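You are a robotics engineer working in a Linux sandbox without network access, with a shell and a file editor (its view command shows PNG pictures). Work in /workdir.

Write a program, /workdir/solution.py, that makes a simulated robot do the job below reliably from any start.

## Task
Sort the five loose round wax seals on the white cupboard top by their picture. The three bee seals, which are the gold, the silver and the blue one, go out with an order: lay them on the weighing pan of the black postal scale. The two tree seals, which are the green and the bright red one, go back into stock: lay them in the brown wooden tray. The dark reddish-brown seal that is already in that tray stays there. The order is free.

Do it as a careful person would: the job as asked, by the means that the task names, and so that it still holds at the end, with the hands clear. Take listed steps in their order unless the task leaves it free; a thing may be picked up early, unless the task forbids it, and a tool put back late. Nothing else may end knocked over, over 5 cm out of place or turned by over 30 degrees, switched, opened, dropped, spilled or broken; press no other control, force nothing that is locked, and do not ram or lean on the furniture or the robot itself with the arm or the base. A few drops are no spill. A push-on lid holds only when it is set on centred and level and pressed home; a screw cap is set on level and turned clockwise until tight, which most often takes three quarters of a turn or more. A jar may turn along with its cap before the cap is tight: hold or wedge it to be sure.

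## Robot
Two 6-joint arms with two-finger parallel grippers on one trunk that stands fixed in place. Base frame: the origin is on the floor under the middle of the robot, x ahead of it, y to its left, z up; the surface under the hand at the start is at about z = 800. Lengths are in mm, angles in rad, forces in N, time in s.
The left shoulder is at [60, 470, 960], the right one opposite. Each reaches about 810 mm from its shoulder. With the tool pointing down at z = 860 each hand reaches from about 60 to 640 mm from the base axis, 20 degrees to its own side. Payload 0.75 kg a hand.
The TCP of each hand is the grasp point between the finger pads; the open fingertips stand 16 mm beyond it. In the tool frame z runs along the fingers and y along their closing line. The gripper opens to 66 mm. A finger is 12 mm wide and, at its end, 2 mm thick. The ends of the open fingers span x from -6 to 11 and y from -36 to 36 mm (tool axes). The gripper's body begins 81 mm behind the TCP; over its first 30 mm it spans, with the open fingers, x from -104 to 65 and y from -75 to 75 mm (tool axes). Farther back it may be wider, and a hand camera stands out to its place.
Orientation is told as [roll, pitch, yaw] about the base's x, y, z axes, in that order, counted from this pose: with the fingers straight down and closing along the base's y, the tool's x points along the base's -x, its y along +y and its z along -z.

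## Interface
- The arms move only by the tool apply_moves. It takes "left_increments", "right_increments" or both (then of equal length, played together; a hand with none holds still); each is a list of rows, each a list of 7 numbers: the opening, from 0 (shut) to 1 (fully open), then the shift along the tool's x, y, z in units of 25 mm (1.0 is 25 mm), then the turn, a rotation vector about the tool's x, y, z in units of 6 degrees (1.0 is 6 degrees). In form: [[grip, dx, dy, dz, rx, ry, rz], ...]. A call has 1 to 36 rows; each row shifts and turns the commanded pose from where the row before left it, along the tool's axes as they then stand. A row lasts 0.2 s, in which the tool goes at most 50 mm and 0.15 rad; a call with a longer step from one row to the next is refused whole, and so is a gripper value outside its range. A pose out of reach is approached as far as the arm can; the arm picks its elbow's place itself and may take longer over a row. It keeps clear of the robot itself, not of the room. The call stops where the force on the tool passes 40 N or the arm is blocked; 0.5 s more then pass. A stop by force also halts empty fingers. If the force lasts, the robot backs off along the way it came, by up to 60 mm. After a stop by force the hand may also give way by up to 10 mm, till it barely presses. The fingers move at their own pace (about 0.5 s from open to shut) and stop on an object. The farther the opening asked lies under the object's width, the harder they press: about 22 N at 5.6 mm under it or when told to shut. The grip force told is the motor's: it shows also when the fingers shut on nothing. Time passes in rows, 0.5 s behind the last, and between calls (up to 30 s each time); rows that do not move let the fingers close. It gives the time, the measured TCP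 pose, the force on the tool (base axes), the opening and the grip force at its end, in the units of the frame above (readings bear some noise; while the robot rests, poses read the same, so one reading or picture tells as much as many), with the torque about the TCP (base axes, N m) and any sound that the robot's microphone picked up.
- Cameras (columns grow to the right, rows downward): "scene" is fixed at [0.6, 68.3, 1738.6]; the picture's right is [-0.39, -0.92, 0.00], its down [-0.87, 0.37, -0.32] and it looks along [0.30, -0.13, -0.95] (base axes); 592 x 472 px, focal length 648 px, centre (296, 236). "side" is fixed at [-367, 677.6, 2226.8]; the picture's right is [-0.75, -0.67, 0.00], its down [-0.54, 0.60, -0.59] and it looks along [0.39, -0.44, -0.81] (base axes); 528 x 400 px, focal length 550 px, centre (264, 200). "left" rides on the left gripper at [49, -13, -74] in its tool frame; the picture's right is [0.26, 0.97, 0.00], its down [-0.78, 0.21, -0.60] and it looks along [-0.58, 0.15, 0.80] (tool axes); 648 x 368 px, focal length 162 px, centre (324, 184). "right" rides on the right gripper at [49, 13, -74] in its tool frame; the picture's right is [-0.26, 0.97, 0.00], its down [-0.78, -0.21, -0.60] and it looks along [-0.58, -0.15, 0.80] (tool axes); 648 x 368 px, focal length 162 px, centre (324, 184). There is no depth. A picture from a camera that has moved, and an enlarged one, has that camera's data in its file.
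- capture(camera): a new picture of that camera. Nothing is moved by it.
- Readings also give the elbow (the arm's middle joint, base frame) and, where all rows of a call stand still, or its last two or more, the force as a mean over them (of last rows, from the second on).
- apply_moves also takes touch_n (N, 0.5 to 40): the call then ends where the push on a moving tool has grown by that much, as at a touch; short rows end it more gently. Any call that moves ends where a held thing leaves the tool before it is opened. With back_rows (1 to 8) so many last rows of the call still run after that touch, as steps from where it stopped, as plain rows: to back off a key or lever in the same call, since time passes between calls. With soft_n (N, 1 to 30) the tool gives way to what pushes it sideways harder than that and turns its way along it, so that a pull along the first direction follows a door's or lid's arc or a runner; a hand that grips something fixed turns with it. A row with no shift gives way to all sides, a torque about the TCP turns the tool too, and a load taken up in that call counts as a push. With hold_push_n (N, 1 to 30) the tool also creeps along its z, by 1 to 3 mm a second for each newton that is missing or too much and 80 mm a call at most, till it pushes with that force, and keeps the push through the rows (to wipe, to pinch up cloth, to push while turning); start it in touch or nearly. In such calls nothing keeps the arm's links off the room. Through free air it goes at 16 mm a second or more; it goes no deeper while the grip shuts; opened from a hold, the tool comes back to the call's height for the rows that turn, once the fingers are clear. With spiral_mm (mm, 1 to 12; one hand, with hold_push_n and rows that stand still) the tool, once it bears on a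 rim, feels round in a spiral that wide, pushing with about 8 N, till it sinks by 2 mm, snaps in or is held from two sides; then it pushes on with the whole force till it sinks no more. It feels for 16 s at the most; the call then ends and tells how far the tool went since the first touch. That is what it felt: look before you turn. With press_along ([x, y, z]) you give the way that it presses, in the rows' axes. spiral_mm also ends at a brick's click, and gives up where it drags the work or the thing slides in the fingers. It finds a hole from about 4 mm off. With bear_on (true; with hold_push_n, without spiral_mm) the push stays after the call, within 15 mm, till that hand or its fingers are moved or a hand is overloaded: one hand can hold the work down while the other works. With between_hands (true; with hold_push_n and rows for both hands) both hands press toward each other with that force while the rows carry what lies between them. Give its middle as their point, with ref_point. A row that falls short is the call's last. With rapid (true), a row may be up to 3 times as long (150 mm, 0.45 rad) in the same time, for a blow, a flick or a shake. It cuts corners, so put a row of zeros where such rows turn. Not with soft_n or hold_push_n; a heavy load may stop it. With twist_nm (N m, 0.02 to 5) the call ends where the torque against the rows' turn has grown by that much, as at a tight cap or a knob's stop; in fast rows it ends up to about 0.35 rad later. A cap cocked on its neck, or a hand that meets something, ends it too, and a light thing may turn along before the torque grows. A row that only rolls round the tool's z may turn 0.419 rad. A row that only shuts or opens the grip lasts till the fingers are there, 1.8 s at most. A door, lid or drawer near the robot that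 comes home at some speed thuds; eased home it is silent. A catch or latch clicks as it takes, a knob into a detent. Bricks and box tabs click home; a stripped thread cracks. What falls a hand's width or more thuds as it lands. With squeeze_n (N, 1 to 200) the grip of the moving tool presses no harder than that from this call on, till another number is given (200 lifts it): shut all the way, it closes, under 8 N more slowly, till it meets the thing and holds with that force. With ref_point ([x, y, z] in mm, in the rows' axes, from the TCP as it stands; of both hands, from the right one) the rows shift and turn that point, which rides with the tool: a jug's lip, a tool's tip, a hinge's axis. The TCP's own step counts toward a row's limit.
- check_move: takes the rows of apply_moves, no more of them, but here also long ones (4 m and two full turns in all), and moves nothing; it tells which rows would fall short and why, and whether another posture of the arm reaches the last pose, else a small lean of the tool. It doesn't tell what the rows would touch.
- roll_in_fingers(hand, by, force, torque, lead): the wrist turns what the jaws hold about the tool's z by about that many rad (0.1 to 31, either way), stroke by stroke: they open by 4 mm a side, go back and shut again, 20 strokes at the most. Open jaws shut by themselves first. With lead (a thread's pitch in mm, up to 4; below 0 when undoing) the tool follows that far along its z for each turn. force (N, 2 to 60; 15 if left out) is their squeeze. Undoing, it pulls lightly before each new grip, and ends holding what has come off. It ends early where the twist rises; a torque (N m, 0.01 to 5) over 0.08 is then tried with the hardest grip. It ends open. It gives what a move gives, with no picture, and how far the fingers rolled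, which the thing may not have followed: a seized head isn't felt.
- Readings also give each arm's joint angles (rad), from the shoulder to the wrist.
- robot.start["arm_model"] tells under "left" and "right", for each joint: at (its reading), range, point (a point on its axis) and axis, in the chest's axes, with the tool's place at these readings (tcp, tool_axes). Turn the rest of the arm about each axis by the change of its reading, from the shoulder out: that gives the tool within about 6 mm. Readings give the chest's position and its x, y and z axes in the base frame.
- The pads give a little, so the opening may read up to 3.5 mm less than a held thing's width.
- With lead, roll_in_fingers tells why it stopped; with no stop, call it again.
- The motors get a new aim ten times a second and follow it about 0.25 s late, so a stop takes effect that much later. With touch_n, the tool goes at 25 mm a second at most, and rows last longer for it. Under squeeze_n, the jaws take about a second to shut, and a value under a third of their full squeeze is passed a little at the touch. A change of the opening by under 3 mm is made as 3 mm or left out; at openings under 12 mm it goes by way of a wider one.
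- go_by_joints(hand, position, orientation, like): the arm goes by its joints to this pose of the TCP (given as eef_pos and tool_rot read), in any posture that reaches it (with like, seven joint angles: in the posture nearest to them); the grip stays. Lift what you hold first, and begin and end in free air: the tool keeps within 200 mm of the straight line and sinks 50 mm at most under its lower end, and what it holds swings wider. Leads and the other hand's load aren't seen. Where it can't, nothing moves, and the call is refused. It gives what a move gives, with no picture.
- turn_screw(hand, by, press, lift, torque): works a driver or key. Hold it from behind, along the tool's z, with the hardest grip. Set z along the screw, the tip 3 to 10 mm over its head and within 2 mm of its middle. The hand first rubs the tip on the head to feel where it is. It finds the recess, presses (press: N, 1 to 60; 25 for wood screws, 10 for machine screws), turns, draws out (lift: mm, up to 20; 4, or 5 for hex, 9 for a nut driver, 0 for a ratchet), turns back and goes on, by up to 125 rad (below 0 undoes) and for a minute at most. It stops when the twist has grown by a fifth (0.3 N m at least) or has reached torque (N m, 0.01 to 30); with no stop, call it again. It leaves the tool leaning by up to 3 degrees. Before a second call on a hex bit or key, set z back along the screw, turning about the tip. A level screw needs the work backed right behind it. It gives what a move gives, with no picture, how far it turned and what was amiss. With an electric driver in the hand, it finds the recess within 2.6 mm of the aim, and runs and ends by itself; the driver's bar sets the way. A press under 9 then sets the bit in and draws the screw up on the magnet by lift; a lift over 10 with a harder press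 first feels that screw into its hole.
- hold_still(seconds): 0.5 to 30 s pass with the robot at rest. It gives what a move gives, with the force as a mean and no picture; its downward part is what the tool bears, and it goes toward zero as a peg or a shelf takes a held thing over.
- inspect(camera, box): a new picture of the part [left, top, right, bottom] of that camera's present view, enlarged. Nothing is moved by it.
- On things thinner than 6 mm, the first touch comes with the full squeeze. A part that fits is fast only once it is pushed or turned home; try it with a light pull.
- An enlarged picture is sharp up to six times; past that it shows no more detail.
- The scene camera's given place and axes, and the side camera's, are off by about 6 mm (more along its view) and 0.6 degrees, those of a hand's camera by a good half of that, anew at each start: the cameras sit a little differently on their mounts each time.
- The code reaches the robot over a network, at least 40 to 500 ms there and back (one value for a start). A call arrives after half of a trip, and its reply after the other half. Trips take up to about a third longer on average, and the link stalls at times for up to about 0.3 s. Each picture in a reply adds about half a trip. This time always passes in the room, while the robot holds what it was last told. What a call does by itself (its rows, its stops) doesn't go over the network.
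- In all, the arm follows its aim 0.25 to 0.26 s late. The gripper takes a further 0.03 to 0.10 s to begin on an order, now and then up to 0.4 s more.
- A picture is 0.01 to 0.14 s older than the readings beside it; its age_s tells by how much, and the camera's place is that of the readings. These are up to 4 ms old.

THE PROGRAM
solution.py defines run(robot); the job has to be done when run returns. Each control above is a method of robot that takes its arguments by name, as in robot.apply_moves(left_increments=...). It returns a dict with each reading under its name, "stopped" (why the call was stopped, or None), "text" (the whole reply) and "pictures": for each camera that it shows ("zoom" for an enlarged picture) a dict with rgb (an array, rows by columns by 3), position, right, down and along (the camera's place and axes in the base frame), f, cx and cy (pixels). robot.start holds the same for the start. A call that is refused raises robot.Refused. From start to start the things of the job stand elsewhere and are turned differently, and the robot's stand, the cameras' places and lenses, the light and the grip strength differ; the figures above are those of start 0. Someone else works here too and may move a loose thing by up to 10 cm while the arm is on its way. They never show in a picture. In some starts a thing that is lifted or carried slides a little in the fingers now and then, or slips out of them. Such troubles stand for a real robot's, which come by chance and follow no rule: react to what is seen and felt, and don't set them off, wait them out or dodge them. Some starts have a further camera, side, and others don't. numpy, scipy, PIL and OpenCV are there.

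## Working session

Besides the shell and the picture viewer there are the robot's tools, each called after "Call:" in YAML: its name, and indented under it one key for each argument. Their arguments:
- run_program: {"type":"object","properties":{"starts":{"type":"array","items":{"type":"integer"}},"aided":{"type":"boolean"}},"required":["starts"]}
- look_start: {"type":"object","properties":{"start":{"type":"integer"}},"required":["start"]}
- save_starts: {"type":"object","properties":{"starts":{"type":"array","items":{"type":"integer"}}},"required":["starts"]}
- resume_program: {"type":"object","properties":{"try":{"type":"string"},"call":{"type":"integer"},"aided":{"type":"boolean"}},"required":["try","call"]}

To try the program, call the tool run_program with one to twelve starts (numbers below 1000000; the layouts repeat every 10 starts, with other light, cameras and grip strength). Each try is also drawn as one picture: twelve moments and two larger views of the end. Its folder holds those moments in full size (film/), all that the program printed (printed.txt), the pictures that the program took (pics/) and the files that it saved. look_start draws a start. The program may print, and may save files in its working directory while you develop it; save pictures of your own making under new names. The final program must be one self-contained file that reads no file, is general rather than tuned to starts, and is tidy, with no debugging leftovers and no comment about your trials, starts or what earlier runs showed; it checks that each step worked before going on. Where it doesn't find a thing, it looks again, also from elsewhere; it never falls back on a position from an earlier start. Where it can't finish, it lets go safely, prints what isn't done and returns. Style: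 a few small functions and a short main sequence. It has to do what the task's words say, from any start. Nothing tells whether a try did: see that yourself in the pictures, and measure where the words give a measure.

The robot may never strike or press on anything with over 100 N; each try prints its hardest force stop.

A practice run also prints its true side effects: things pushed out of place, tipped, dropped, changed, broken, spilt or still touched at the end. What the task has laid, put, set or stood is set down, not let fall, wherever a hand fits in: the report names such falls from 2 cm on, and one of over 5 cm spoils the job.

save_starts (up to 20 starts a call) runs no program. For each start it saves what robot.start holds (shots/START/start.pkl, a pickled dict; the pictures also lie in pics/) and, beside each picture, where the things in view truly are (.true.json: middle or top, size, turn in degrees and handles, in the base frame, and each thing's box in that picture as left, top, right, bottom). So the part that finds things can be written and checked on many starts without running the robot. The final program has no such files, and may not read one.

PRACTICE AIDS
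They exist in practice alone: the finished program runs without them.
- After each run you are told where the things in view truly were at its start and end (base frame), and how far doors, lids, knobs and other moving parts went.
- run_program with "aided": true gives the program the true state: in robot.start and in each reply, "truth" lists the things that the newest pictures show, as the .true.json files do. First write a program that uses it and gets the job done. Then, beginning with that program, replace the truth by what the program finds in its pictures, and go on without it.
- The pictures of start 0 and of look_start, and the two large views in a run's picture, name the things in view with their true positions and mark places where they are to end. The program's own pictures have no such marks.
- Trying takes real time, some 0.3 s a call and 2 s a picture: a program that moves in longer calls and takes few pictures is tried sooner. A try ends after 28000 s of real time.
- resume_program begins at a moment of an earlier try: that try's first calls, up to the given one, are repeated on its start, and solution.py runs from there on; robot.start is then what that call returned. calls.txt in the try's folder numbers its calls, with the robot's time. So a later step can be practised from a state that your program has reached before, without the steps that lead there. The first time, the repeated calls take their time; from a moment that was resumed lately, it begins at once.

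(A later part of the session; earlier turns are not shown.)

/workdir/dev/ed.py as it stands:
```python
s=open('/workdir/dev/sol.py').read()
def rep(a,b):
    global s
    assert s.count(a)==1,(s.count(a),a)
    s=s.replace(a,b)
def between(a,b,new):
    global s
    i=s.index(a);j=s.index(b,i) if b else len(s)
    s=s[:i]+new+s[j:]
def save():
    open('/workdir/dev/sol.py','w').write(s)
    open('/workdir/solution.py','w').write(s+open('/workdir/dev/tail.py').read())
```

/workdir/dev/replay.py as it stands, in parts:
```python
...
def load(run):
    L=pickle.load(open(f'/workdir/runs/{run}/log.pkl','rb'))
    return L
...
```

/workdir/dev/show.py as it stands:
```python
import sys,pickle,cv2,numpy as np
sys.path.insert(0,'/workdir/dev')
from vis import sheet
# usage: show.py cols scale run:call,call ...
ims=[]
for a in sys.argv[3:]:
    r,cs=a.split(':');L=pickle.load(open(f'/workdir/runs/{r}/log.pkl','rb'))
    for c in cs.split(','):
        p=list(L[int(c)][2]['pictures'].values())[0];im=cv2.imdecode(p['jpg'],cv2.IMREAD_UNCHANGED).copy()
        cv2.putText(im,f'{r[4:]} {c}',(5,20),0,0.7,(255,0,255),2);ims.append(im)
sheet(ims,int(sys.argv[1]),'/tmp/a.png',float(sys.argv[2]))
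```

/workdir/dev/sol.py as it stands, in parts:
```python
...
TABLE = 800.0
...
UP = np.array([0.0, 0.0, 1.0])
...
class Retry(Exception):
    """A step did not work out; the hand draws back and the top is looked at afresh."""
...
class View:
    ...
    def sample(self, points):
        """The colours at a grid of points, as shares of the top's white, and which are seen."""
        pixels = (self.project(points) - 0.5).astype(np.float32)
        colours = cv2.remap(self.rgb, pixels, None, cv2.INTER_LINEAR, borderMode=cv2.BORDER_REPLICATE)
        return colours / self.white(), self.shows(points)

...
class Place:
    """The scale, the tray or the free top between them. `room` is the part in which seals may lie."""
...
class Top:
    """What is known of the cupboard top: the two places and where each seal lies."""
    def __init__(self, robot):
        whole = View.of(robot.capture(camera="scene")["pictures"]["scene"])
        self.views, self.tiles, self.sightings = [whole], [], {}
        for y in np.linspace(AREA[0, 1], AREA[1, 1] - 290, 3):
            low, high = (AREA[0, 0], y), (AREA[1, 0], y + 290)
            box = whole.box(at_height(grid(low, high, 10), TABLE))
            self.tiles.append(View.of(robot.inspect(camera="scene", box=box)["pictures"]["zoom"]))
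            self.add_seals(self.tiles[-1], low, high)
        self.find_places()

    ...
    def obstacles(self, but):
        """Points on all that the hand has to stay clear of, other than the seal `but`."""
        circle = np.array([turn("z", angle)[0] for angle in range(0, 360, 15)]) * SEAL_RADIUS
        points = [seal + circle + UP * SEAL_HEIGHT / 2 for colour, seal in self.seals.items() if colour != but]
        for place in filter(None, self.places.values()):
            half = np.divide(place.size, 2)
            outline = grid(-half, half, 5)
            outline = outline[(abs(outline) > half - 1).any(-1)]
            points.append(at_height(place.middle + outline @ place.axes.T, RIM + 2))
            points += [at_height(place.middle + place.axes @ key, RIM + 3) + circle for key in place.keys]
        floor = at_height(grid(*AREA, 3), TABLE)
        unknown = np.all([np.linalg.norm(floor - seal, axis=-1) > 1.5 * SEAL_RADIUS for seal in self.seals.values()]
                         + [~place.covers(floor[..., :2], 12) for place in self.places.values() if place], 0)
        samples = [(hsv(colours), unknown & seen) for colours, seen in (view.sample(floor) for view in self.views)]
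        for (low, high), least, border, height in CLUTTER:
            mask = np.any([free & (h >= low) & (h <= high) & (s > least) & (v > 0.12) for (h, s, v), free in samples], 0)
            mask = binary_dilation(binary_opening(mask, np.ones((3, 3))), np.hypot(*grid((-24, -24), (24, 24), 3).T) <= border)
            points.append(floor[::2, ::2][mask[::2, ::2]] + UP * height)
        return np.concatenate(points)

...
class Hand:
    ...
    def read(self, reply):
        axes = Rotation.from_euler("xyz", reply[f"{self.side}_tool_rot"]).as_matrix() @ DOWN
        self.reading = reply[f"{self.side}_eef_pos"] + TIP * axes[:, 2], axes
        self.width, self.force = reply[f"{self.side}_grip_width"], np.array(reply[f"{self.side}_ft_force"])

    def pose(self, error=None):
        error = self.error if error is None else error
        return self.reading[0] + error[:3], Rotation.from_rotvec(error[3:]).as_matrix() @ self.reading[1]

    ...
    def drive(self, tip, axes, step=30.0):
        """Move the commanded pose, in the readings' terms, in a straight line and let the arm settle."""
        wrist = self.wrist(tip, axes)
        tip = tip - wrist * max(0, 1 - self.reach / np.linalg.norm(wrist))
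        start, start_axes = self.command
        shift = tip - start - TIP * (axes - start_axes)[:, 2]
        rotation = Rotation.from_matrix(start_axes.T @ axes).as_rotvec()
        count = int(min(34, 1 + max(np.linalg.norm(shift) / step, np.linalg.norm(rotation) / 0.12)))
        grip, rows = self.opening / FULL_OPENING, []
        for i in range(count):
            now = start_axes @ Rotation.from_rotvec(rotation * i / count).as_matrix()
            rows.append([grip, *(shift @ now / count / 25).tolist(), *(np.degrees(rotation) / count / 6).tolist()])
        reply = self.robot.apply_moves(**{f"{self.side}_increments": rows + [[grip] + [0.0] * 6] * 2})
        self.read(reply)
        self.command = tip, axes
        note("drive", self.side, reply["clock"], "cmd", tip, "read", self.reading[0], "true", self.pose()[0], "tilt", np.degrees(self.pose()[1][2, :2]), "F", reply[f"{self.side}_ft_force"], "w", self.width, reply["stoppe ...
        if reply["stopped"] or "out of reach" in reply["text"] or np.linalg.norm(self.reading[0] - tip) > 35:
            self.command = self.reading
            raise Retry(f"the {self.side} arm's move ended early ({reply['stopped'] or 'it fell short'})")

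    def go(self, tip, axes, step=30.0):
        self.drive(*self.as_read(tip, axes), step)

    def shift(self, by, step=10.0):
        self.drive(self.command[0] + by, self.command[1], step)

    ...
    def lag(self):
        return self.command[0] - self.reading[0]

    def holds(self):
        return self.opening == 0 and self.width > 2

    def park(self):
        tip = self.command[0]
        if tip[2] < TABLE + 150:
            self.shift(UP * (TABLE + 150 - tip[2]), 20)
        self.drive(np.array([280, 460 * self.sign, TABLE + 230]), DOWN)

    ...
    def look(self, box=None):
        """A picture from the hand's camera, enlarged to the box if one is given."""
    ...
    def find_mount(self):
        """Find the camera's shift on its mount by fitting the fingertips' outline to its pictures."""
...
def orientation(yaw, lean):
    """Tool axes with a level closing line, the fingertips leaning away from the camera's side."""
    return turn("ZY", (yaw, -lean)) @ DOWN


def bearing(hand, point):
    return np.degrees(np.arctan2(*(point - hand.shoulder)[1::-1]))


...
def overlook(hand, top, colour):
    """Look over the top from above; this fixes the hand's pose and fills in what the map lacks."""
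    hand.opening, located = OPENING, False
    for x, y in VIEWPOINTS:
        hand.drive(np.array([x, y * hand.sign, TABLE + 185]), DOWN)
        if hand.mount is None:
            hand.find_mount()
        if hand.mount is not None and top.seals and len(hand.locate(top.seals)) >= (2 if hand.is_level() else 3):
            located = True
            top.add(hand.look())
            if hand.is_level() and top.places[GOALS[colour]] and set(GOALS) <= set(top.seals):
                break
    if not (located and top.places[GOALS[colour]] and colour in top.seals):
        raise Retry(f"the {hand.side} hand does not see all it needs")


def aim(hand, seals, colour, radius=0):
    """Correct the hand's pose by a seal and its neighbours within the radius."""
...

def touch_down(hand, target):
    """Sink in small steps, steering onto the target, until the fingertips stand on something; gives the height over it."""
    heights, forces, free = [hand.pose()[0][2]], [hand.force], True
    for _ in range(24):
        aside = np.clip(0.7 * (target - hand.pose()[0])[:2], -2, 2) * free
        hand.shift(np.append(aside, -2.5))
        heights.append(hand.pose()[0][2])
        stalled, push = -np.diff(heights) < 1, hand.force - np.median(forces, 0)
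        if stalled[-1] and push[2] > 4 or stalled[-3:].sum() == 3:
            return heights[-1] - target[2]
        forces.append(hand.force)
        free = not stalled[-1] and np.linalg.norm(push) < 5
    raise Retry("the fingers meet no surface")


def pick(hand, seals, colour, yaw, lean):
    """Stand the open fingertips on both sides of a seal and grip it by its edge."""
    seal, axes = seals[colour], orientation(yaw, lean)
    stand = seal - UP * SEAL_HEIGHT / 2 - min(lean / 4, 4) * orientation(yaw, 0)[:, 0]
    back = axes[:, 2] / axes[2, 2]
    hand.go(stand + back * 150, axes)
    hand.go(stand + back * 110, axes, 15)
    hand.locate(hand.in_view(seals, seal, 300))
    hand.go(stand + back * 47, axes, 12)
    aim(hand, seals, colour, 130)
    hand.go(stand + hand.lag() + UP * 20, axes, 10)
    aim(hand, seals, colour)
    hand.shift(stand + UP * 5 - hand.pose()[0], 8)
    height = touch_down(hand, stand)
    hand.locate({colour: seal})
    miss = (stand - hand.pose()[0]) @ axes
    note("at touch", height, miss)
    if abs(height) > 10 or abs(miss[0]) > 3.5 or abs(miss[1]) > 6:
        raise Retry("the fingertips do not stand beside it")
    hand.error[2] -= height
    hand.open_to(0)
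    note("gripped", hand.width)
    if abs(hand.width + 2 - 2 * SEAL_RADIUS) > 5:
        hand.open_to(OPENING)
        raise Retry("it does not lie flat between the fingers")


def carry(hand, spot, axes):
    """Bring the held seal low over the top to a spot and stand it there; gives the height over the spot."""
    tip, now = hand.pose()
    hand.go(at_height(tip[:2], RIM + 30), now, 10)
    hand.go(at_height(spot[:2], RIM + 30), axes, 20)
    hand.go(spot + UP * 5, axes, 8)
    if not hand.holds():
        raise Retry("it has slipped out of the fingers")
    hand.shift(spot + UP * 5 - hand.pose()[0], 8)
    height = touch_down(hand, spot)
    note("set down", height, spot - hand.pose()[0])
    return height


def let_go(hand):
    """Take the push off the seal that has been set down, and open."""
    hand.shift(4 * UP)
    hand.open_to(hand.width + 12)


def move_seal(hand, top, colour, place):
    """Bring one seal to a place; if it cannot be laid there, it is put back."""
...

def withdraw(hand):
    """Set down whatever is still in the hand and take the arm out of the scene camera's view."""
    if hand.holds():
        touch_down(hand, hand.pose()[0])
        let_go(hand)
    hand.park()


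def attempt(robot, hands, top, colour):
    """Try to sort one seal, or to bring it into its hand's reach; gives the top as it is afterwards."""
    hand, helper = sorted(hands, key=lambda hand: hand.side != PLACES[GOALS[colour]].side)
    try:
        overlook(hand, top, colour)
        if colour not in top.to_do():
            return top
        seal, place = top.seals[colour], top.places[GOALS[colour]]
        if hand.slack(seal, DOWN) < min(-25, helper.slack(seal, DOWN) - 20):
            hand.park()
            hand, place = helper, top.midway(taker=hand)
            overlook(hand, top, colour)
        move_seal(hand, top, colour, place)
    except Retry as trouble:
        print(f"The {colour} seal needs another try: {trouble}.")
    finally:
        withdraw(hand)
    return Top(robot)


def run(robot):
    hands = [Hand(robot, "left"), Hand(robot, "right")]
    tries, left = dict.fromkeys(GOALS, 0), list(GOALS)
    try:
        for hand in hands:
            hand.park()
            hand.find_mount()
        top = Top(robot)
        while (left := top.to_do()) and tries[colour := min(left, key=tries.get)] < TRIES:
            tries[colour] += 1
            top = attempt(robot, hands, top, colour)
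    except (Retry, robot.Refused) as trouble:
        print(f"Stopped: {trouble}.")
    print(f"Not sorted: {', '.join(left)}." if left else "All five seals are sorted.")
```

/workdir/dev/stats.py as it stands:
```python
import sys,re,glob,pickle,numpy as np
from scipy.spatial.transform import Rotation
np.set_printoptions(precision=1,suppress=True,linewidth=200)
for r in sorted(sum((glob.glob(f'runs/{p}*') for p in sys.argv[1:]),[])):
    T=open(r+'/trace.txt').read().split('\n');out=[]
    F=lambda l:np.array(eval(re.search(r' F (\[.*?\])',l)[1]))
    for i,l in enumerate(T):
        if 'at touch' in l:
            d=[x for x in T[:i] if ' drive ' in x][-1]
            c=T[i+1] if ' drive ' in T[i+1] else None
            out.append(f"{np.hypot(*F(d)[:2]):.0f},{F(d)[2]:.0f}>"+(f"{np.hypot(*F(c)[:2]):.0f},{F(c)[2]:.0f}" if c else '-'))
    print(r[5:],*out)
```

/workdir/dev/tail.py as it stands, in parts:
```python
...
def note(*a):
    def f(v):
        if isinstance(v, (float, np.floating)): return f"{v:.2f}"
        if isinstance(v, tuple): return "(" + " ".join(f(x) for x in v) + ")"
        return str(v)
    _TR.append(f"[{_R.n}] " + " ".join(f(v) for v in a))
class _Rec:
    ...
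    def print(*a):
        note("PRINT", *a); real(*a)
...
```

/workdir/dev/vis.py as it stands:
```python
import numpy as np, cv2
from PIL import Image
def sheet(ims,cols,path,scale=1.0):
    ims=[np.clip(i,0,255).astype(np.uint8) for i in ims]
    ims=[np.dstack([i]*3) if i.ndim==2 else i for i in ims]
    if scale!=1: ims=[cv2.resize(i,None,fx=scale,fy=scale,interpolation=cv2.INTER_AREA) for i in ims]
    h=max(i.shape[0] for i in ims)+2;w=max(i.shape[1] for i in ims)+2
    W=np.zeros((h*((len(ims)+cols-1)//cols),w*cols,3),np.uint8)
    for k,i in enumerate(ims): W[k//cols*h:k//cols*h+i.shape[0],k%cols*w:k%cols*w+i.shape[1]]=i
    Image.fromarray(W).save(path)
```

```bash
cd /workdir && python dev/rep.py 'TRUE|PRINT|=====|at touch|gripped|set down|grasp|spot' 012_start32 012_start46 | cut -c1-120
```

```text
======= 012_start32
14 ===== green
14 spot (15.80 16.80 [541.5 -38.5 800. ])
26 at touch 3.62 [ 3.4 -0.1  3. ]
27 gripped 30.10
37 set down -6.18 [-1.  -0.7  6.2]
42    TRUE tree wax seal [546. -45. 802.] tilt 0
50 ===== blue
50 grasp (9.25 13.60 28.17 0 58.71 9)
50 grasp (9.25 13.60 28.17 0 58.71 9)
50 spot (9.54 9.51 [446.5 -48.5 800. ])
62 at touch 1.08 [ 1.3 -0.9  1.5]
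63 gripped 30.40
71 set down -0.61 [-0.9 -0.1  0.6]
76    TRUE bee wax seal [453. -55. 802.] tilt 0
91 ===== red
91 grasp (10.00 34.36 28.60 0 -64.44 6)
91 grasp (10.00 34.36 28.60 0 -64.44 6)
91 spot (7.58 8.23 [387.5  91.5 800. ])
103 at touch 3.85 [-1.4 -0.2  3.8]
104 gripped 30.60
112 set down -2.35 [-0.1  0.1  2.4]
116 ===== SETUP DONE
118    TRUE tree wax seal [388.  83. 802.] tilt 0
139 ===== gold
139 grasp (11.00 12.71 125.59 0 -74.19 0)
139 spot (16.44 24.42 [332.5 185.5 818. ])
149 at touch 10.42 [-0.2  0.4 10.3]
149 PRINT The gold seal needs another try: the fingertips do not stand beside it.
170 ===== silver
170 grasp (10.50 13.00 117.14 False -23.63 0)
170 spot (16.38 21.20 [332.5 262.5 818. ])
180 at touch 12.39 [ 0.6 -0.3 12.2]
180 PRINT The silver seal needs another try: the fingertips do not stand beside it.
205 ===== blue
205 grasp (8.82 8.57 31.68 False 47.35 9)
205 spot (16.69 17.00 [317.5 -32.5 800. ])
217 at touch 7.59 [ 3.1 -0.8  7.9]
218 gripped 30.40
224 set down 1.05 [-0.2 -0.4 -1.1]
229    TRUE bee wax seal [320. -43. 802.] tilt 0
235 ===== green
235 grasp (0.51 9.23 7.58 True 42.40 21)
235 spot (16.38 17.21 [ 407.3 -134.3  803. ])
247 at touch 10.10 [ 6.4 -0.5  9.1]
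247 PRINT The green seal needs another try: the fingertips do not stand beside it.
260 ===== red
260 grasp (9.25 11.28 114.50 0 -49.73 9)
260 spot (16.63 19.44 [388.5 -41.5 800. ])
270 at touch 12.44 [ 3.1  0.9 11.9]
270 PRINT The red seal needs another try: the fingertips do not stand beside it.
290 ===== gold
290 grasp (11.00 12.71 126.36 0 -74.19 0)
290 spot (16.44 24.42 [332.5 185.5 818. ])
301 at touch 11.21 [ 0.7  0.4 11.1]
301 PRINT The gold seal needs another try: the fingertips do not stand beside it.
321 ===== silver
321 grasp (10.50 13.00 116.47 False -23.58 0)
321 spot (16.39 21.20 [332.5 262.5 818. ])
332 at touch 12.02 [-0.2  0.9 11.8]
332 PRINT The silver seal needs another try: the fingertips do not stand beside it.
352 ===== blue
352 grasp (10.75 12.15 25.41 0 -63.30 3)
352 spot (16.45 20.73 [374.5 269.5 818. ])
364 at touch 12.96 [ 1.6  1.1 12.9]
364 PRINT The blue seal needs another try: the fingertips do not stand beside it.
373 ===== green
373 grasp (4.59 8.84 12.47 False 31.88 21)
373 spot (16.40 16.82 [ 414.  -132.5  803. ])
385 at touch 19.89 [14.  -3.5 16.9]
385 PRINT The green seal needs another try: the fingertips do not stand beside it.
385    TRUE mug [519.  48. 847.] tilt 0
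398 ===== red
398 grasp (9.35 8.85 99.47 0 -29.73 6)
398 spot (16.61 18.87 [367.5 -33.5 800. ])
410 at touch 10.92 [ 2.2  0.9 10.6]
410 PRINT The red seal needs another try: the fingertips do not stand beside it.
430 ===== gold
430 grasp (11.00 12.71 127.89 0 -74.19 0)
430 spot (16.44 24.42 [332.5 185.5 818. ])
441 at touch 10.66 [-0.2  0.7 10.6]
441 PRINT The gold seal needs another try: the fingertips do not stand beside it.
461 ===== silver
461 grasp (10.50 13.00 117.21 False -23.58 0)
461 spot (16.39 21.20 [332.5 262.5 818. ])
471 at touch 12.15 [-0.3  1.1 11.8]
471 PRINT The silver seal needs another try: the fingertips do not stand beside it.
491 ===== blue
491 grasp (10.75 12.15 25.94 0 -63.30 3)
491 spot (16.45 20.73 [374.5 269.5 818. ])
503 at touch 12.69 [ 1.2  0.9 12.5]
503 PRINT The blue seal needs another try: the fingertips do not stand beside it.
512 ===== green
512 grasp (4.74 8.84 13.92 False 31.88 21)
512 spot (16.40 16.82 [ 414.  -132.5  803. ])
524 at touch 20.05 [12.8 -3.6 17.4]
524 PRINT The green seal needs another try: the fingertips do not stand beside it.
537 ===== red
537 grasp (9.35 8.85 99.96 0 -29.73 6)
537 spot (16.61 18.87 [367.5 -33.5 800. ])
548 at touch 11.36 [ 2.5  0.3 10.8]
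548 PRINT The red seal needs another try: the fingertips do not stand beside it.
568 ===== gold
568 grasp (11.00 12.71 127.85 0 -74.19 0)
568 spot (16.44 24.42 [332.5 185.5 818. ])
578 at touch 11.39 [ 1.1  0.8 11.1]
578 PRINT The gold seal needs another try: the fingertips do not stand beside it.
598 ===== silver
598 grasp (10.50 13.00 118.62 False -23.58 0)
598 spot (16.39 21.20 [332.5 262.5 818. ])
609 at touch 13.02 [ 0.3  0.7 12.8]
609 PRINT The silver seal needs another try: the fingertips do not stand beside it.
629 ===== blue
629 grasp (10.75 12.15 26.66 0 -63.30 3)
629 spot (16.45 20.73 [374.5 269.5 818. ])
641 at touch 12.43 [ 1.5  1.3 12.5]
641 PRINT The blue seal needs another try: the fingertips do not stand beside it.
650 ===== green
650 grasp (4.30 8.78 12.72 False 21.95 21)
650 spot (16.34 16.82 [ 414.  -132.5  803. ])
661 PRINT The green seal needs another try: the right arm's move ended early (it fell short).
662 PRINT Stopped: the right arm's move ended early (it fell short).
662 PRINT Not sorted: gold, silver, blue, green, red.
======= 012_start46
11 ===== green
11 spot (10.24 10.16 [541.5 -38.5 800. ])
24 at touch 2.00 [4.8 0.7 0.8]
24 PRINT setup the fingertips do not stand beside it
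33 ===== blue
33 grasp (7.00 23.57 28.52 0 61.48 18)
33 grasp (7.00 23.57 28.52 0 61.48 18)
33 spot (16.10 18.96 [446.5 -62.5 800. ])
47 at touch 2.01 [ 1.  -1.4  2.1]
48 gripped 30.00
55 set down 0.43 [-0.7 -0.7 -0.4]
60    TRUE bee wax seal [440. -76. 802.] tilt 0
75 ===== red
75 grasp (11.50 16.72 35.27 False -63.75 0)
75 grasp (11.50 16.72 35.27 False -63.75 0)
75 spot (15.84 16.03 [387.5  91.5 800. ])
86 at touch 2.58 [0.5 0.7 2.4]
87 gripped 30.20
94 set down -1.29 [ 0.1 -0.3  1.3]
98 ===== SETUP DONE
100    TRUE tree wax seal [384.  82. 802.] tilt 0
109 ===== gold
109 grasp (11.25 13.00 151.03 False -67.73 0)
109 spot (16.43 19.17 [388.5 191.5 818. ])
120 at touch 8.36 [ 0.7 -0.1  8.1]
121 gripped 31.30
128 set down -0.90 [-0.  -0.3  0.9]
133    TRUE bee wax seal [383. 184. 820.] tilt 0
139 ===== silver
139 grasp (10.50 13.00 117.99 False -22.73 0)
139 spot (16.36 20.36 [346.5 268.5 818. ])
150 at touch 9.41 [-1.1  0.7  9.2]
151 PRINT The silver seal needs another try: the left arm's move ended early (stopped in row 1 (left hand): the force on
159    TRUE bee wax seal [271.  48. 802.] tilt 0
169 ===== blue
169 grasp (11.50 20.55 38.26 0 46.31 0)
169 spot (16.33 19.23 [381.5  -2.5 800. ])
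181 at touch -0.16 [-1.8 -0.6 -0. ]
182 gripped 30.70
189 set down -0.72 [-0.1  0.1  0.7]
194    TRUE bee wax seal [374. -11. 802.] tilt 0
200 ===== green
200 grasp (11.50 13.00 76.48 0 56.54 0)
200 spot (16.15 17.47 [ 362.9 -152.1  803. ])
212 at touch -0.19 [-0.3 -0.8  0.2]
213 gripped 31.90
219 set down 0.76 [ 1.4  1.3 -0.8]
224    TRUE tree wax seal [ 355. -162.  805.] tilt 0
234 ===== red
234 grasp (11.00 11.28 81.46 0 -68.82 0)
234 spot (16.73 32.11 [304.5 -51.5 800. ])
246 at touch 10.57 [ 0.3 -0.7 10.7]
246 PRINT The red seal needs another try: the fingertips do not stand beside it.
255 ===== silver
255 grasp (10.50 13.00 121.88 False -22.48 0)
255 spot (16.37 20.36 [346.5 268.5 818. ])
265 at touch 10.15 [-0.4  1.1  9.7]
265 PRINT The silver seal needs another try: the fingertips do not stand beside it.
274 ===== blue
274 grasp (10.92 13.00 19.15 0 -55.90 0)
274 spot (16.38 20.04 [388.5 275.5 818. ])
286 at touch 8.49 [1.5 0.8 8.3]
287 gripped 30.20
295 set down -1.80 [-0.8  0.1  1.8]
300    TRUE bee wax seal [386. 269. 820.] tilt 0
310 ===== red
310 grasp (11.00 11.49 79.13 0 -68.86 0)
310 spot (16.73 32.11 [304.5 -51.5 800. ])
322 at touch 10.39 [ 0.9 -0.9 10.2]
322 PRINT The red seal needs another try: the fingertips do not stand beside it.
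331 ===== silver
331 grasp (10.50 13.00 119.93 False -22.43 0)
331 spot (16.29 15.92 [346.5 268.5 818. ])
341 at touch 10.76 [ 0.2  1.  10.4]
341 PRINT The silver seal needs another try: the fingertips do not stand beside it.
354 ===== red
354 grasp (11.00 11.28 83.67 0 -68.82 0)
354 spot (16.73 32.11 [304.5 -51.5 800. ])
364 at touch 10.84 [ 1.1  1.  10.9]
364 PRINT The red seal needs another try: the fingertips do not stand beside it.
373 ===== silver
373 grasp (10.50 13.00 120.42 False -22.43 0)
373 spot (16.29 15.92 [346.5 268.5 818. ])
383 at touch 10.66 [ 0.8  1.  10.2]
383 PRINT The silver seal needs another try: the fingertips do not stand beside it.
396 ===== red
396 grasp (11.00 11.28 82.19 0 -68.82 0)
396 spot (16.73 32.95 [304.5 -51.5 800. ])
408 at touch 10.98 [ 1.  -0.4 10.6]
408 PRINT The red seal needs another try: the fingertips do not stand beside it.
417 ===== silver
417 grasp (10.50 13.00 121.02 False -22.48 0)
417 spot (16.29 15.92 [346.5 268.5 818. ])
428 at touch 11.57 [-0.9  0.7 11. ]
428 PRINT The silver seal needs another try: the fingertips do not stand beside it.
441 ===== red
441 grasp (11.00 11.28 81.38 0 -68.82 0)
441 spot (16.73 32.95 [304.5 -51.5 800. ])
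453 at touch 11.05 [ 0.5 -0.7 10.7]
453 PRINT The red seal needs another try: the fingertips do not stand beside it.
462 ===== silver
462 grasp (10.50 13.00 120.00 False -22.48 0)
462 spot (16.29 15.92 [346.5 268.5 818. ])
473 at touch 11.02 [ 0.2  1.1 10.7]
473 PRINT The silver seal needs another try: the fingertips do not stand beside it.
486 ===== red
486 grasp (11.00 11.49 83.28 0 -68.86 0)
486 spot (16.73 32.11 [304.5 -51.5 800. ])
497 at touch 10.93 [ 0.4 -0.4 11.1]
497 PRINT The red seal needs another try: the fingertips do not stand beside it.
506 ===== silver
506 grasp (10.50 13.00 119.89 False -22.48 0)
506 spot (16.29 15.92 [346.5 268.5 818. ])
517 at touch 11.22 [ 0.6  1.  11. ]
517 PRINT The silver seal needs another try: the fingertips do not stand beside it.
530 ===== red
530 grasp (11.00 11.49 84.25 0 -68.86 0)
530 spot (16.73 32.11 [304.5 -51.5 800. ])
540 at touch 10.68 [ 0.3 -0.2 10.8]
540 PRINT The red seal needs another try: the fingertips do not stand beside it.
546 PRINT Not sorted: silver, red.
```

```bash
cd /workdir; grep -h ' mount ' runs/012_start32/trace.txt runs/012_start46/trace.txt; grep -E '^\[(37[3-9]|38[0-5]|65[0-9]|66[0-2])\] (drive|locate)' runs/012_start32/trace.txt | cut -c1-175; python - <<'EOF'
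import pickle
L=pickle.load(open('/workdir/runs/012_start32/log.pkl','rb'))
for i in (661,662): print([l for l in L[i][2]['text'].split('\n') if 'reach' in l or 'right_joint' in l])
EOF
python dev/show.py 3 0.75 012_start32:247,378,385
```

```text
[2] mount left [-3.8 -0.  -3.4] 0.95
[4] mount right [-4.9  2.5 -2. ] 0.77
[118] mount left [-3.4  2.8  7.9] 0.95
[120] mount right [-3.   0.7  7.1] 0.78
[2] mount left [-1.8  2.   0.5] 0.95
[4] mount right [-1.9 -2.3  1.8] 0.84
[100] mount left [-3.6  2.7  7.7] 0.95
[102] mount right [ 0.1  0.  -0.2] 0.85
[374] drive right 538.00 cmd [512.6 -66.4 934.9] read [510.9 -63.5 942.7] true [496.4 -61.9 957.7] tilt [-20.6   0.6] F [-2.6, -1.3, 3.0] w 50.40 None
[375] drive right 539.60 cmd [525.7 -58.3 894.9] read [522.9 -57.  898.7] true [508.4 -55.4 913.8] tilt [-20.1   0.4] F [-17.4, -16.0, -1.6] w 50.40 None
[376] locate right ['green'] 1 1.23 [-13.8  -4.8  14.8] [ 5.   5.5 -1.7] sd [2.  1.6 1.6 0.5 0.7 1.1]
[377] drive right 542.10 cmd [545.4 -39.1 832.2] read [545.1 -36.4 837.7] true [531.3 -41.2 852.5] tilt [-20.5   0.5] F [-1.2, -0.9, 3.4] w 50.40 None
[378] locate right ['green'] 1 0.03 [-14.7  -5.2  14.7] [ 5.   5.4 -1.8] sd [1.9 1.1 2.2 0.6 0.8 1.6]
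[379] drive right 544.30 cmd [561.1 -33.2 799. ] read [560.  -30.  806.2] true [545.3 -35.2 820.9] tilt [-20.7   0.6] F [-17.5, -17.0, 2.8] w 50.40 None
[380] locate right ['green'] 1 0.01 [-14.7  -5.6  14.7] [ 5.   5.4 -1.7] sd [2.2 1.1 2.6 0.7 0.8 2. ]
[381] drive right 546.20 cmd [562.2 -33.3 782.6] read [564.5 -24.7 805.8] true [549.8 -30.3 820.5] tilt [-22.2   1.2] F [-2.5, -2.0, 12.1] w 50.40 None
[382] drive right 547.50 cmd [560.2 -35.3 780.1] read [564.6 -23.7 805.3] true [549.9 -29.4 820. ] tilt [-22.8   1.6] F [16.0, 15.3, 14.8] w 50.40 None
[383] drive right 548.70 cmd [560.2 -35.3 777.6] read [564.5 -23.4 805.2] true [549.9 -29.  819.9] tilt [-22.9   1.7] F [14.6, 14.6, 15.5] w 50.40 None
[384] drive right 550.00 cmd [560.2 -35.3 775.1] read [564.6 -23.3 805.2] true [550.  -28.9 819.9] tilt [-23.    1.7] F [8.0, 8.2, 15.8] w 50.40 None
[385] locate right ['green'] 1 0.01 [-14.2  -5.6  14.7] [ 5.   5.4 -1.7] sd [2.5 1.1 2.9 0.8 0.9 2.3]
[651] drive right 932.20 cmd [506.4 -59.3 935. ] read [505.3 -56.7 944.9] true [491.7 -53.8 959.8] tilt [-20.9   0.5] F [2.9, 5.9, 6.1] w 50.40 None
[652] drive right 933.80 cmd [520.6 -53.6 895. ] read [516.2 -52.2 899.8] true [502.6 -49.3 914.8] tilt [-20.1   0.2] F [-16.8, -16.6, -0.5] w 50.40 None
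[653] locate right ['green'] 1 1.64 [-17.   -3.5  14.4] [ 4.6  5.7 -1.9] sd [2.1 1.6 1.6 0.5 0.7 1.1]
[654] drive right 936.30 cmd [546.5 -38.2 832.6] read [543.4 -36.1 837.6] true [526.4 -39.5 852. ] tilt [-20.1   0.3] F [-19.9, -19.2, 1.8] w 50.40 None
[655] locate right ['green'] 1 0.03 [-17.8  -3.9  14.3] [ 4.6  5.6 -1.9] sd [2.  1.1 2.2 0.6 0.8 1.6]
[656] drive right 938.50 cmd [566.4 -34.4 800.3] read [565.  -30.  809.4] true [547.2 -33.9 823.7] tilt [-20.9   0.6] F [-23.6, -23.0, 3.0] w 50.40 None
[657] locate right ['green'] 1 0.01 [-17.4  -3.4  14.4] [ 4.6  5.7 -1.9] sd [2.2 0.8 2.6 0.7 0.8 1.9]
[658] drive right 940.30 cmd [564.4 -36.9 780.9] read [567.4 -26.1 808.8] true [550.  -29.5 823.2] tilt [-22.3   1.7] F [12.3, 14.1, 14.9] w 50.40 None
[659] drive right 941.60 cmd [562.4 -38.9 778.4] read [566.1 -25.7 807.9] true [548.7 -29.2 822.3] tilt [-22.5   2.5] F [16.9, 17.7, 14.6] w 50.40 None
[660] drive right 942.90 cmd [562.4 -38.9 775.9] read [566.2 -25.2 807.9] true [548.8 -28.6 822.2] tilt [-22.8   2.7] F [15.5, 16.3, 15.7] w 50.40 None
[661] drive right 944.10 cmd [562.4 -38.9 773.4] read [566.2 -25.  807.5] true [548.8 -28.4 821.8] tilt [-22.8   2.7] F [3.4, 4.3, 16.2] w 50.40 None
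[662] drive right 946.60 cmd [555.3 -36.  945.2] read [553.  -42.6 889.6] true [535.6 -46.  903.9] tilt [-18.2  -0.5] F [-1.5, -2.2, -7.9] w 50.40 None
['right_joint angles: [0.794, 1.068, 0.0, 0.681, -0.278, 0.995, 0.487]']
['right_joint angles: [0.794, 1.005, 0.0, 0.506, -0.255, 1.318, 0.384]']
```

View /workdir/runs/012_start32/film.png

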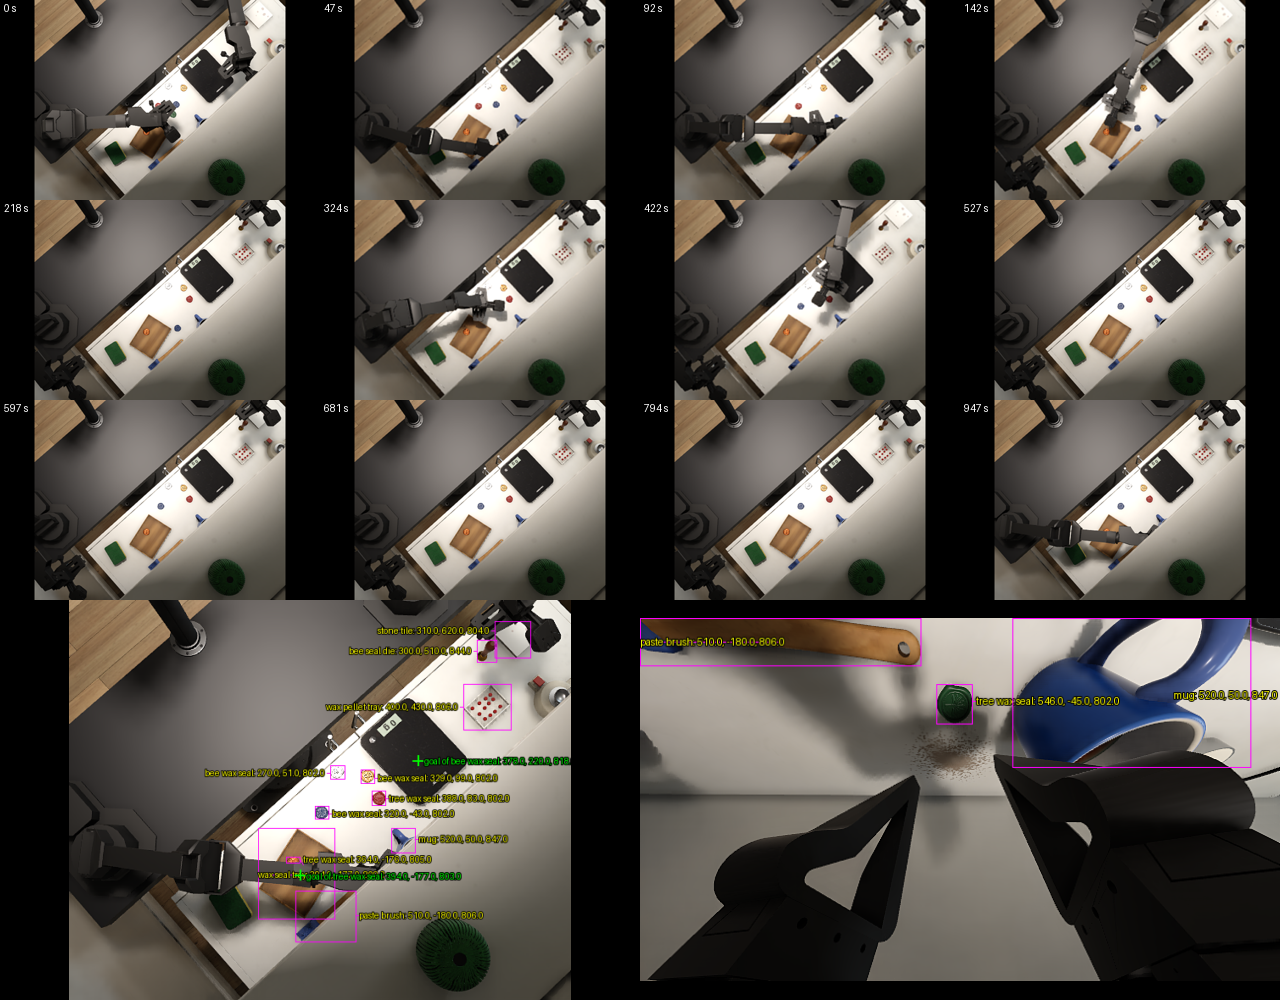

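```bash
cd /workdir && cat > /tmp/e.py <<'EOF'
import sys; sys.path.insert(0,'dev')
from ed import *
between('        if reply["stopped"] or "out of reach"','    def go(self','''        if reply["stopped"] or "out of reach" in reply["text"]:
            self.command = self.reading
            raise Retry(f"the {self.side} arm's move ended early ({reply['stopped'] or 'out of reach'})")

''')
rep('''        self.views, self.tiles, self.sightings = [whole], [], {}
''','''        self.views, self.far_views, self.tiles, self.sightings = [whole], [], [], {}
''')
rep('(view.sample(floor) for view in self.views)]','(view.sample(floor) for view in self.views + self.far_views)]')
rep('''        raise Retry(f"the {hand.side} hand does not see all it needs")
''','''        raise Retry(f"the {hand.side} hand does not see all it needs")
    hand.drive(hand.command[0], orientation(0, 25))
    top.far_views.append(hand.look())
''')
between('def touch_down(','def pick(','''def touch_down(hand, target):
    """Sink onto the target, at last in small steps, till the fingertips stand lightly; gives their height over it."""
    trailing, forces = hand.lag()[2], [hand.force]
    hand.shift(target + UP * 5 - hand.pose()[0], 8)
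    heights, free = [hand.pose()[0][2]], True
    for _ in range(24):
        aside = np.clip(0.7 * (target - hand.pose()[0])[:2], -2, 2) * free
        hand.shift(np.append(aside, -2.5))
        heights.append(hand.pose()[0][2])
        stalled, push = -np.diff(heights) < 1, hand.force - np.median(forces, 0)
        if stalled[-1] and push[2] > 4 or stalled[-3:].sum() == 3:
            hand.shift(UP * np.clip(trailing - hand.lag()[2] - 2.5, 0, 12))
            return heights[-1] - target[2]
        forces.append(hand.force)
        free = not stalled[-1] and np.linalg.norm(push) < 5
    raise Retry("the fingers meet no surface")


''')
rep('''    hand.shift(stand + UP * 5 - hand.pose()[0], 8)
''','')
rep('''    miss = (stand - hand.pose()[0]) @ axes
''','''    miss = (stand - hand.pose()[0]) @ orientation(yaw, 0)
''')
rep('abs(height) > 10 or abs(miss[0]) > 3.5','abs(height) > 15 or abs(miss[0]) > 4')
rep('''    hand.shift(spot + UP * 5 - hand.pose()[0], 8)
''','')
rep('''    hand.shift(4 * UP)
''','''    hand.shift(2.5 * UP)
''')
between('def withdraw(','def attempt(','''def withdraw(hand):
    """Set down whatever is still in the hand and take the arm out of the scene camera's view."""
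    for _ in range(3):
        try:
            if hand.holds():
                touch_down(hand, hand.pose()[0] - UP * 5)
                let_go(hand)
            return hand.park()
        except Retry as trouble:
            print(f"While drawing back: {trouble}.")


''')
rep('''            hand.park()
            hand.find_mount()''','''            withdraw(hand)
            hand.find_mount()''')
rep('''    except (Retry, robot.Refused) as trouble:
        print(f"Stopped: {trouble}.")''','''    except robot.Refused as trouble:
        print(f"The robot refused a call: {trouble}")''')
save()
EOF
python /tmp/e.py
cat > dev/exp_relay.py <<'EOF'

_run0 = _run
def _run(robot):
    global plan_grasp
    hands = {s: Hand(robot, s) for s in ("left", "right")}
    for h in hands.values():
        h.park(); h.find_mount()
    pg = plan_grasp
    for colour, side, xy, lean in [("green", "right", (505, -35), 15), ("blue", "right", (440, -55), 0), ("red", "left", (395, 85), 0)]:
        top = Top(robot)
        h = hands[side]
        plan_grasp = lambda *a: pg(*a) if not lean else (bearing(h, top.seals[colour]), lean)
        try:
            overlook(h, top, colour)
            move_seal(h, top, colour, Place(None, None, (76, 76), TABLE, None, middle=np.array(xy, float), axes=np.eye(2)))
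        except Retry as e:
            print("setup", e)
        withdraw(h)
    plan_grasp = pg
    note("===== SETUP DONE")
    for h in hands.values():
        if h.mount is not None: h.find_mount = lambda: None
    globals()["Hand"] = lambda robot, side: hands[side]
    globals()["TRIES"] = 3
    _run0(robot)
EOF
cat dev/sol.py dev/tail.py dev/exp_relay.py > solution.py; python -c "import solution"
```

```text
(no output)
```

Call:
run_program:
  starts: [32,46]
  aided: true

```text
start 32: the program ran to its end; ended at 563 s after 388 calls; force stops 0; side effects: none; picture: runs/013_start32/film.png
truly, at the start (base frame, mm): bee wax seal middle [329.0, 99.0, 802.0], turned 27.0 degrees; postal scale pan top [378.0, 220.0, 818.0], turned -90.0 degrees; bee wax seal middle [270.0, 50.0, 802.0], turned 92.0 degrees; bee wax seal middle [364.0, 17.0, 802.0], turned -164.0 degrees; tree wax seal middle [312.0, -52.0, 802.0], turned -176.0 degrees; wax seal tray top [394.0, -177.0, 803.0], turned 105.0 degrees; tree wax seal middle [389.0, -26.0, 802.0], turned -15.0 degrees; tree wax seal middle [364.0, -176.0, 805.0], turned -55.0 degrees; wax seal tray middle [394.0, -177.0, 809.0], turned 105.0 degrees; postal scale middle [360.0, 220.0, 809.0], turned -90.0 degrees; mug middle [515.0, 45.0, 847.0], turned 180.0 degrees; postal scale tare button middle [274.0, 165.0, 819.0], slid to -0.0 (shut 0.0, open 2.0); paste brush middle [510.0, -180.0, 806.0], turned -90.0 degrees; wax pellet tray middle [400.0, 430.0, 806.0], turned -90.0 degrees; paste tin middle [590.0, 300.0, 811.0], turned -90.0 degrees; dye dish middle [595.0, 170.0, 815.0], turned -90.0 degrees
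truly, at the end (base frame, mm): bee wax seal middle [338.0, 265.0, 820.0], turned 25.0 degrees; postal scale pan top [378.0, 220.0, 818.0], turned -90.0 degrees; bee wax seal middle [377.0, 190.0, 820.0], turned 88.0 degrees; bee wax seal middle [377.0, 244.0, 820.0], turned -141.0 degrees; tree wax seal middle [393.0, -217.0, 805.0], turned -92.0 degrees; wax seal tray top [386.0, -179.0, 803.0], turned 105.0 degrees; tree wax seal middle [396.0, -137.0, 805.0], turned -19.0 degrees; bee seal die middle [300.0, 510.0, 844.0], turned -90.0 degrees; sponge middle [340.0, -350.0, 816.0]; wax pellet middle [384.0, 457.0, 805.0], turned -90.0 degrees; wax pellet middle [383.0, 442.0, 805.0], turned -73.0 degrees; wax pellet middle [381.0, 423.0, 805.0], turned -56.0 degrees; wax pellet middle [397.0, 454.0, 805.0], turned -22.0 degrees; wax pellet middle [379.0, 401.0, 805.0], turned -39.0 degrees; wax pellet middle [397.0, 439.0, 805.0], turned -5.0 degrees; wax pellet middle [399.0, 424.0, 805.0], turned 12.0 degrees
truly, parts that move: postal scale tare button slides from 0 (shut) to 2 (open) mm: -0 at the start, -0 to -0 on the way, -0 at the end; wax warmer switch turns from 8 (shut) to -8 (open) degrees: 8 at the start, 8 to 8 on the way, 8 at the end; spray bottle trigger turns from 0 (shut) to 20 (open) degrees: -0 at the start, -0 to -0 on the way, -0 at the end; right supply cupboard door turns from 0 (shut) to 108 (open) degrees: 0 at the start, 0 to 0 on the way, 0 at the end
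All five seals are sorted.

start 46: the program ran to its end; ended at 544 s after 383 calls; force stops 0; side effects: none; picture: runs/013_start46/film.png
truly, at the start (base frame, mm): bee wax seal middle [285.0, 96.0, 802.0], turned -127.0 degrees; postal scale pan top [378.0, 220.0, 818.0], turned -90.0 degrees; bee wax seal middle [268.0, 48.0, 802.0], turned 1.0 degrees; bee wax seal middle [358.0, 78.0, 802.0], turned 34.0 degrees; tree wax seal middle [295.0, -28.0, 802.0], turned -14.0 degrees; wax seal tray top [344.0, -206.0, 803.0], turned -94.0 degrees; tree wax seal middle [340.0, -49.0, 802.0], turned -41.0 degrees; postal scale middle [360.0, 220.0, 809.0], turned -90.0 degrees; postal scale tare button middle [274.0, 165.0, 819.0], slid to -0.0 (shut 0.0, open 2.0); wax seal tray middle [344.0, -206.0, 809.0], turned -94.0 degrees; tree wax seal middle [372.0, -217.0, 805.0], turned 106.0 degrees; wax pellet middle [401.0, 404.0, 805.0], turned 29.0 degrees; paste brush middle [510.0, -180.0, 806.0], turned -90.0 degrees; wax pellet tray middle [400.0, 430.0, 806.0], turned -90.0 degrees; sponge middle [340.0, -350.0, 816.0]; mug middle [515.0, 45.0, 847.0], turned 180.0 degrees
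truly, at the end (base frame, mm): bee wax seal middle [383.0, 181.0, 820.0], turned -130.0 degrees; postal scale pan top [378.0, 220.0, 818.0], turned -90.0 degrees; bee wax seal middle [343.0, 262.0, 820.0], turned 5.0 degrees; bee wax seal middle [344.0, 211.0, 820.0], turned 24.0 degrees; tree wax seal middle [355.0, -165.0, 805.0], turned -40.0 degrees; wax seal tray top [339.0, -206.0, 803.0], turned -94.0 degrees; tree wax seal middle [328.0, -253.0, 805.0], turned -13.0 degrees; bee seal die middle [300.0, 510.0, 844.0], turned -90.0 degrees; sponge middle [340.0, -350.0, 816.0]; wax pellet middle [384.0, 457.0, 805.0], turned -90.0 degrees; wax pellet middle [383.0, 442.0, 805.0], turned -73.0 degrees; wax pellet middle [381.0, 423.0, 805.0], turned -56.0 degrees; wax pellet middle [379.0, 401.0, 805.0], turned -39.0 degrees; wax pellet middle [397.0, 454.0, 805.0], turned -22.0 degrees; wax pellet middle [397.0, 439.0, 805.0], turned -5.0 degrees; wax pellet middle [399.0, 424.0, 805.0], turned 12.0 degrees
truly, parts that move: postal scale tare button slides from 0 (shut) to 2 (open) mm: -0 at the start, -0 to -0 on the way, -0 at the end; wax warmer switch turns from 8 (shut) to -8 (open) degrees: 8 at the start, 8 to 8 on the way, 8 at the end; spray bottle trigger turns from 0 (shut) to 20 (open) degrees: -0 at the start, -0 to -0 on the way, -0 at the end; right supply cupboard door turns from 0 (shut) to 108 (open) degrees: 0 at the start, 0 to 0 on the way, 0 at the end
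All five seals are sorted.
```

```bash
cd /workdir && python dev/rep.py 'TRUE|PRINT|=====|at touch|gripped|grasp' 013_start32 013_start46 | cut -c1-100 | head -110; python dev/stats.py 013
```

```text
======= 013_start32
16 ===== green
29 at touch 3.87 [3.5 0.1 4.4]
30 gripped 29.70
45    TRUE tree wax seal [501. -38. 802.] tilt 0
53 ===== blue
53 grasp (9.36 9.64 21.14 0 48.67 6)
66 at touch 4.67 [0.6 0.2 5.3]
67 gripped 30.10
82    TRUE bee wax seal [454. -53. 802.] tilt 0
99 ===== red
99 grasp (10.18 33.27 19.30 0 -64.44 3)
111 at touch 3.83 [0.9 1.  3.7]
112 gripped 30.60
125 ===== SETUP DONE
128    TRUE tree wax seal [390.  85. 802.] tilt 0
136 ===== gold
136 grasp (11.25 9.95 124.58 0 -64.19 0)
149 at touch 0.14 [-0.3 -0.3 -0.2]
150 gripped 30.80
164    TRUE bee wax seal [338. 265. 820.] tilt 0
172 ===== silver
172 grasp (10.50 13.00 114.73 False -23.58 0)
185 at touch 0.89 [-0.2 -0.3  0.5]
186 gripped 31.70
200    TRUE bee wax seal [377. 190. 820.] tilt 0
214 ===== blue
214 grasp (9.75 9.64 25.12 False 57.37 6)
227 at touch 1.56 [-0.7 -0.9  2.1]
228 gripped 30.10
240    TRUE bee wax seal [323. -49. 802.] tilt 0
248 ===== green
248 grasp (3.92 7.89 22.75 False 85.15 21)
262 at touch 1.50 [2.  1.6 2. ]
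263 gripped 30.80
276    TRUE tree wax seal [ 399. -136.  805.] tilt 0
281    TRUE wax seal tray [ 391. -178.  809.] tilt 0
281    TRUE tree wax seal [ 361. -177.  805.] tilt 0
290 ===== red
290 grasp (6.44 6.69 106.49 0 -69.37 9)
302 at touch 1.42 [0.2 0.7 1.4]
303 gripped 30.40
315    TRUE tree wax seal [390. -38. 802.] tilt 0
323 ===== blue
323 grasp (10.00 11.37 27.22 0 -63.22 6)
335 at touch 1.89 [-0.8  0.8  1.6]
336 gripped 30.60
350    TRUE bee wax seal [377. 244. 820.] tilt 0
358 ===== red
358 grasp (11.50 9.80 39.28 0 53.24 0)
371 at touch 2.70 [-0.7  0.1  3.1]
372 gripped 31.70
385    TRUE tree wax seal [ 393. -217.  805.] tilt 0
385    TRUE tree wax seal [ 396. -137.  805.] tilt 0
388 PRINT All five seals are sorted.
======= 013_start46
13 ===== green
27 at touch 2.33 [ 2.8 -0.1  2.6]
28 gripped 30.00
43    TRUE tree wax seal [492. -46. 802.] tilt 0
51 ===== blue
51 grasp (7.12 24.17 18.69 0 61.48 15)
65 at touch 2.27 [-0.1 -0.5  2.7]
66 gripped 30.20
79    TRUE bee wax seal [440. -75. 802.] tilt 0
96 ===== red
96 grasp (11.50 36.62 44.56 False -63.75 0)
109 at touch 5.40 [-0.8  0.5  5.1]
110 gripped 30.20
123 ===== SETUP DONE
126    TRUE tree wax seal [386.  80. 802.] tilt 0
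134 ===== gold
134 grasp (11.25 13.00 150.55 False -67.73 0)
147 at touch 3.17 [0.  0.9 2.6]
148 gripped 31.30
162    TRUE bee wax seal [383. 181. 820.] tilt 0
170 ===== silver
170 grasp (10.50 13.00 119.91 False -22.73 0)
182 at touch 4.00 [-0.7 -0.4  3.6]
183 gripped 30.40
197    TRUE bee wax seal [343. 262. 820.] tilt 0
211 ===== blue
211 grasp (11.50 19.84 41.67 0 46.38 0)
224 at touch 2.60 [-0.9 -0.9  2.9]
225 gripped 30.40
238    TRUE bee wax seal [299. -62. 802.] tilt 0
246 ===== green
246 grasp (6.60 9.63 8.53 False 84.84 9)
259 at touch 3.42 [-1.2 -0.5  4.3]
260 gripped 31.30
272    TRUE tree wax seal [ 329. -253.  805.] tilt 0
277    TRUE wax seal tray [ 341. -206.  809.] tilt 0
277    TRUE tree wax seal [ 369. -217.  805.] tilt 0
286 ===== red
286 grasp (11.00 9.71 76.68 0 -68.73 0)
298 at touch 2.73 [-0.   1.   2.7]
299 gripped 31.50
312    TRUE tree wax seal [300.  64. 802.] tilt 0
320 ===== blue
320 grasp (10.27 13.82 20.22 False -65.06 3)
332 at touch 4.05 [-1.1 -0.1  3.9]
333 gripped 30.20
346    TRUE bee wax seal [344. 211. 820.] tilt 0
354 ===== red
354 grasp (9.37 11.50 18.68 False 65.69 6)
366 at touch 1.56 [-0.8 -0.7  1.9]
367 gripped 30.40
380    TRUE tree wax seal [ 355. -165.  805.] tilt 0
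383 PRINT All five seals are sorted.
013_start32 5,6>4,3 22,7>7,8 14,8>12,6 9,8>8,9 2,11>5,13 17,10>7,11 24,5>26,3 1,12>5,12 7,10>8,10 8,11>10,12
013_start46 7,5>9,2 21,5>3,4 13,8>23,5 10,9>9,9 4,12>1,11 12,10>4,10 21,8>32,6 3,10>4,9 18,14>26,5 21,11>17,10
```

```bash
cd /workdir && cat dev/sol.py dev/tail.py > solution.py && python -c "import solution" && cat > dev/sum.py <<'EOF'
"one line a run: touches, grips, retries and unplanned moves"
import sys,re,glob,numpy as np
for r in sorted(sum((glob.glob(f'runs/{p}*') for p in sys.argv[1:]),[])):
    T=open(r+'/trace.txt').read()
    t=np.array([[float(x) for x in m[1].split()[:2]]+[float(m[0])] for m in re.findall(r'at touch (\S+) \[(.*?)\]',T)])
    g=[float(x) for x in re.findall(r'gripped (\S+)',T)]
    s=[float(x) for x in re.findall(r'set down (\S+)',T)]
    F=max(np.linalg.norm(eval(x)) for x in re.findall(r' F (\[.*?\])',T))
    gap=min(float(x) for x in re.findall(r'grasp \(\S+ (\S+)',T)); sp=min(float(x) for x in re.findall(r'spot \(\S+ (\S+)',T))
    mo=re.findall(r'mount \w+ \[.*?\] (\S+)',T)
    print(r[5:],'miss',abs(t).max(0).round(1),'grip',min(g),max(g),'down',min(s),max(s),'F %.0f'%F,'gap',gap,sp,'mount',*mo,'|',*[m[:60] for m in re.findall(r'PRINT (?:The )?(.*)',T.replace(' seal needs another try','')) if 'All five' not in m])
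EOF
python dev/sum.py 013
```

```text
013_start32 miss [3.5 1.6 4.7] grip 29.7 31.7 down -2.28 2.86 F 35 gap 6.69 3.34 mount 0.96 0.77 |
013_start46 miss [2.8 1.  5.4] grip 30.0 31.5 down -2.17 1.48 F 39 gap 9.63 15.86 mount 0.96 0.85 |
```

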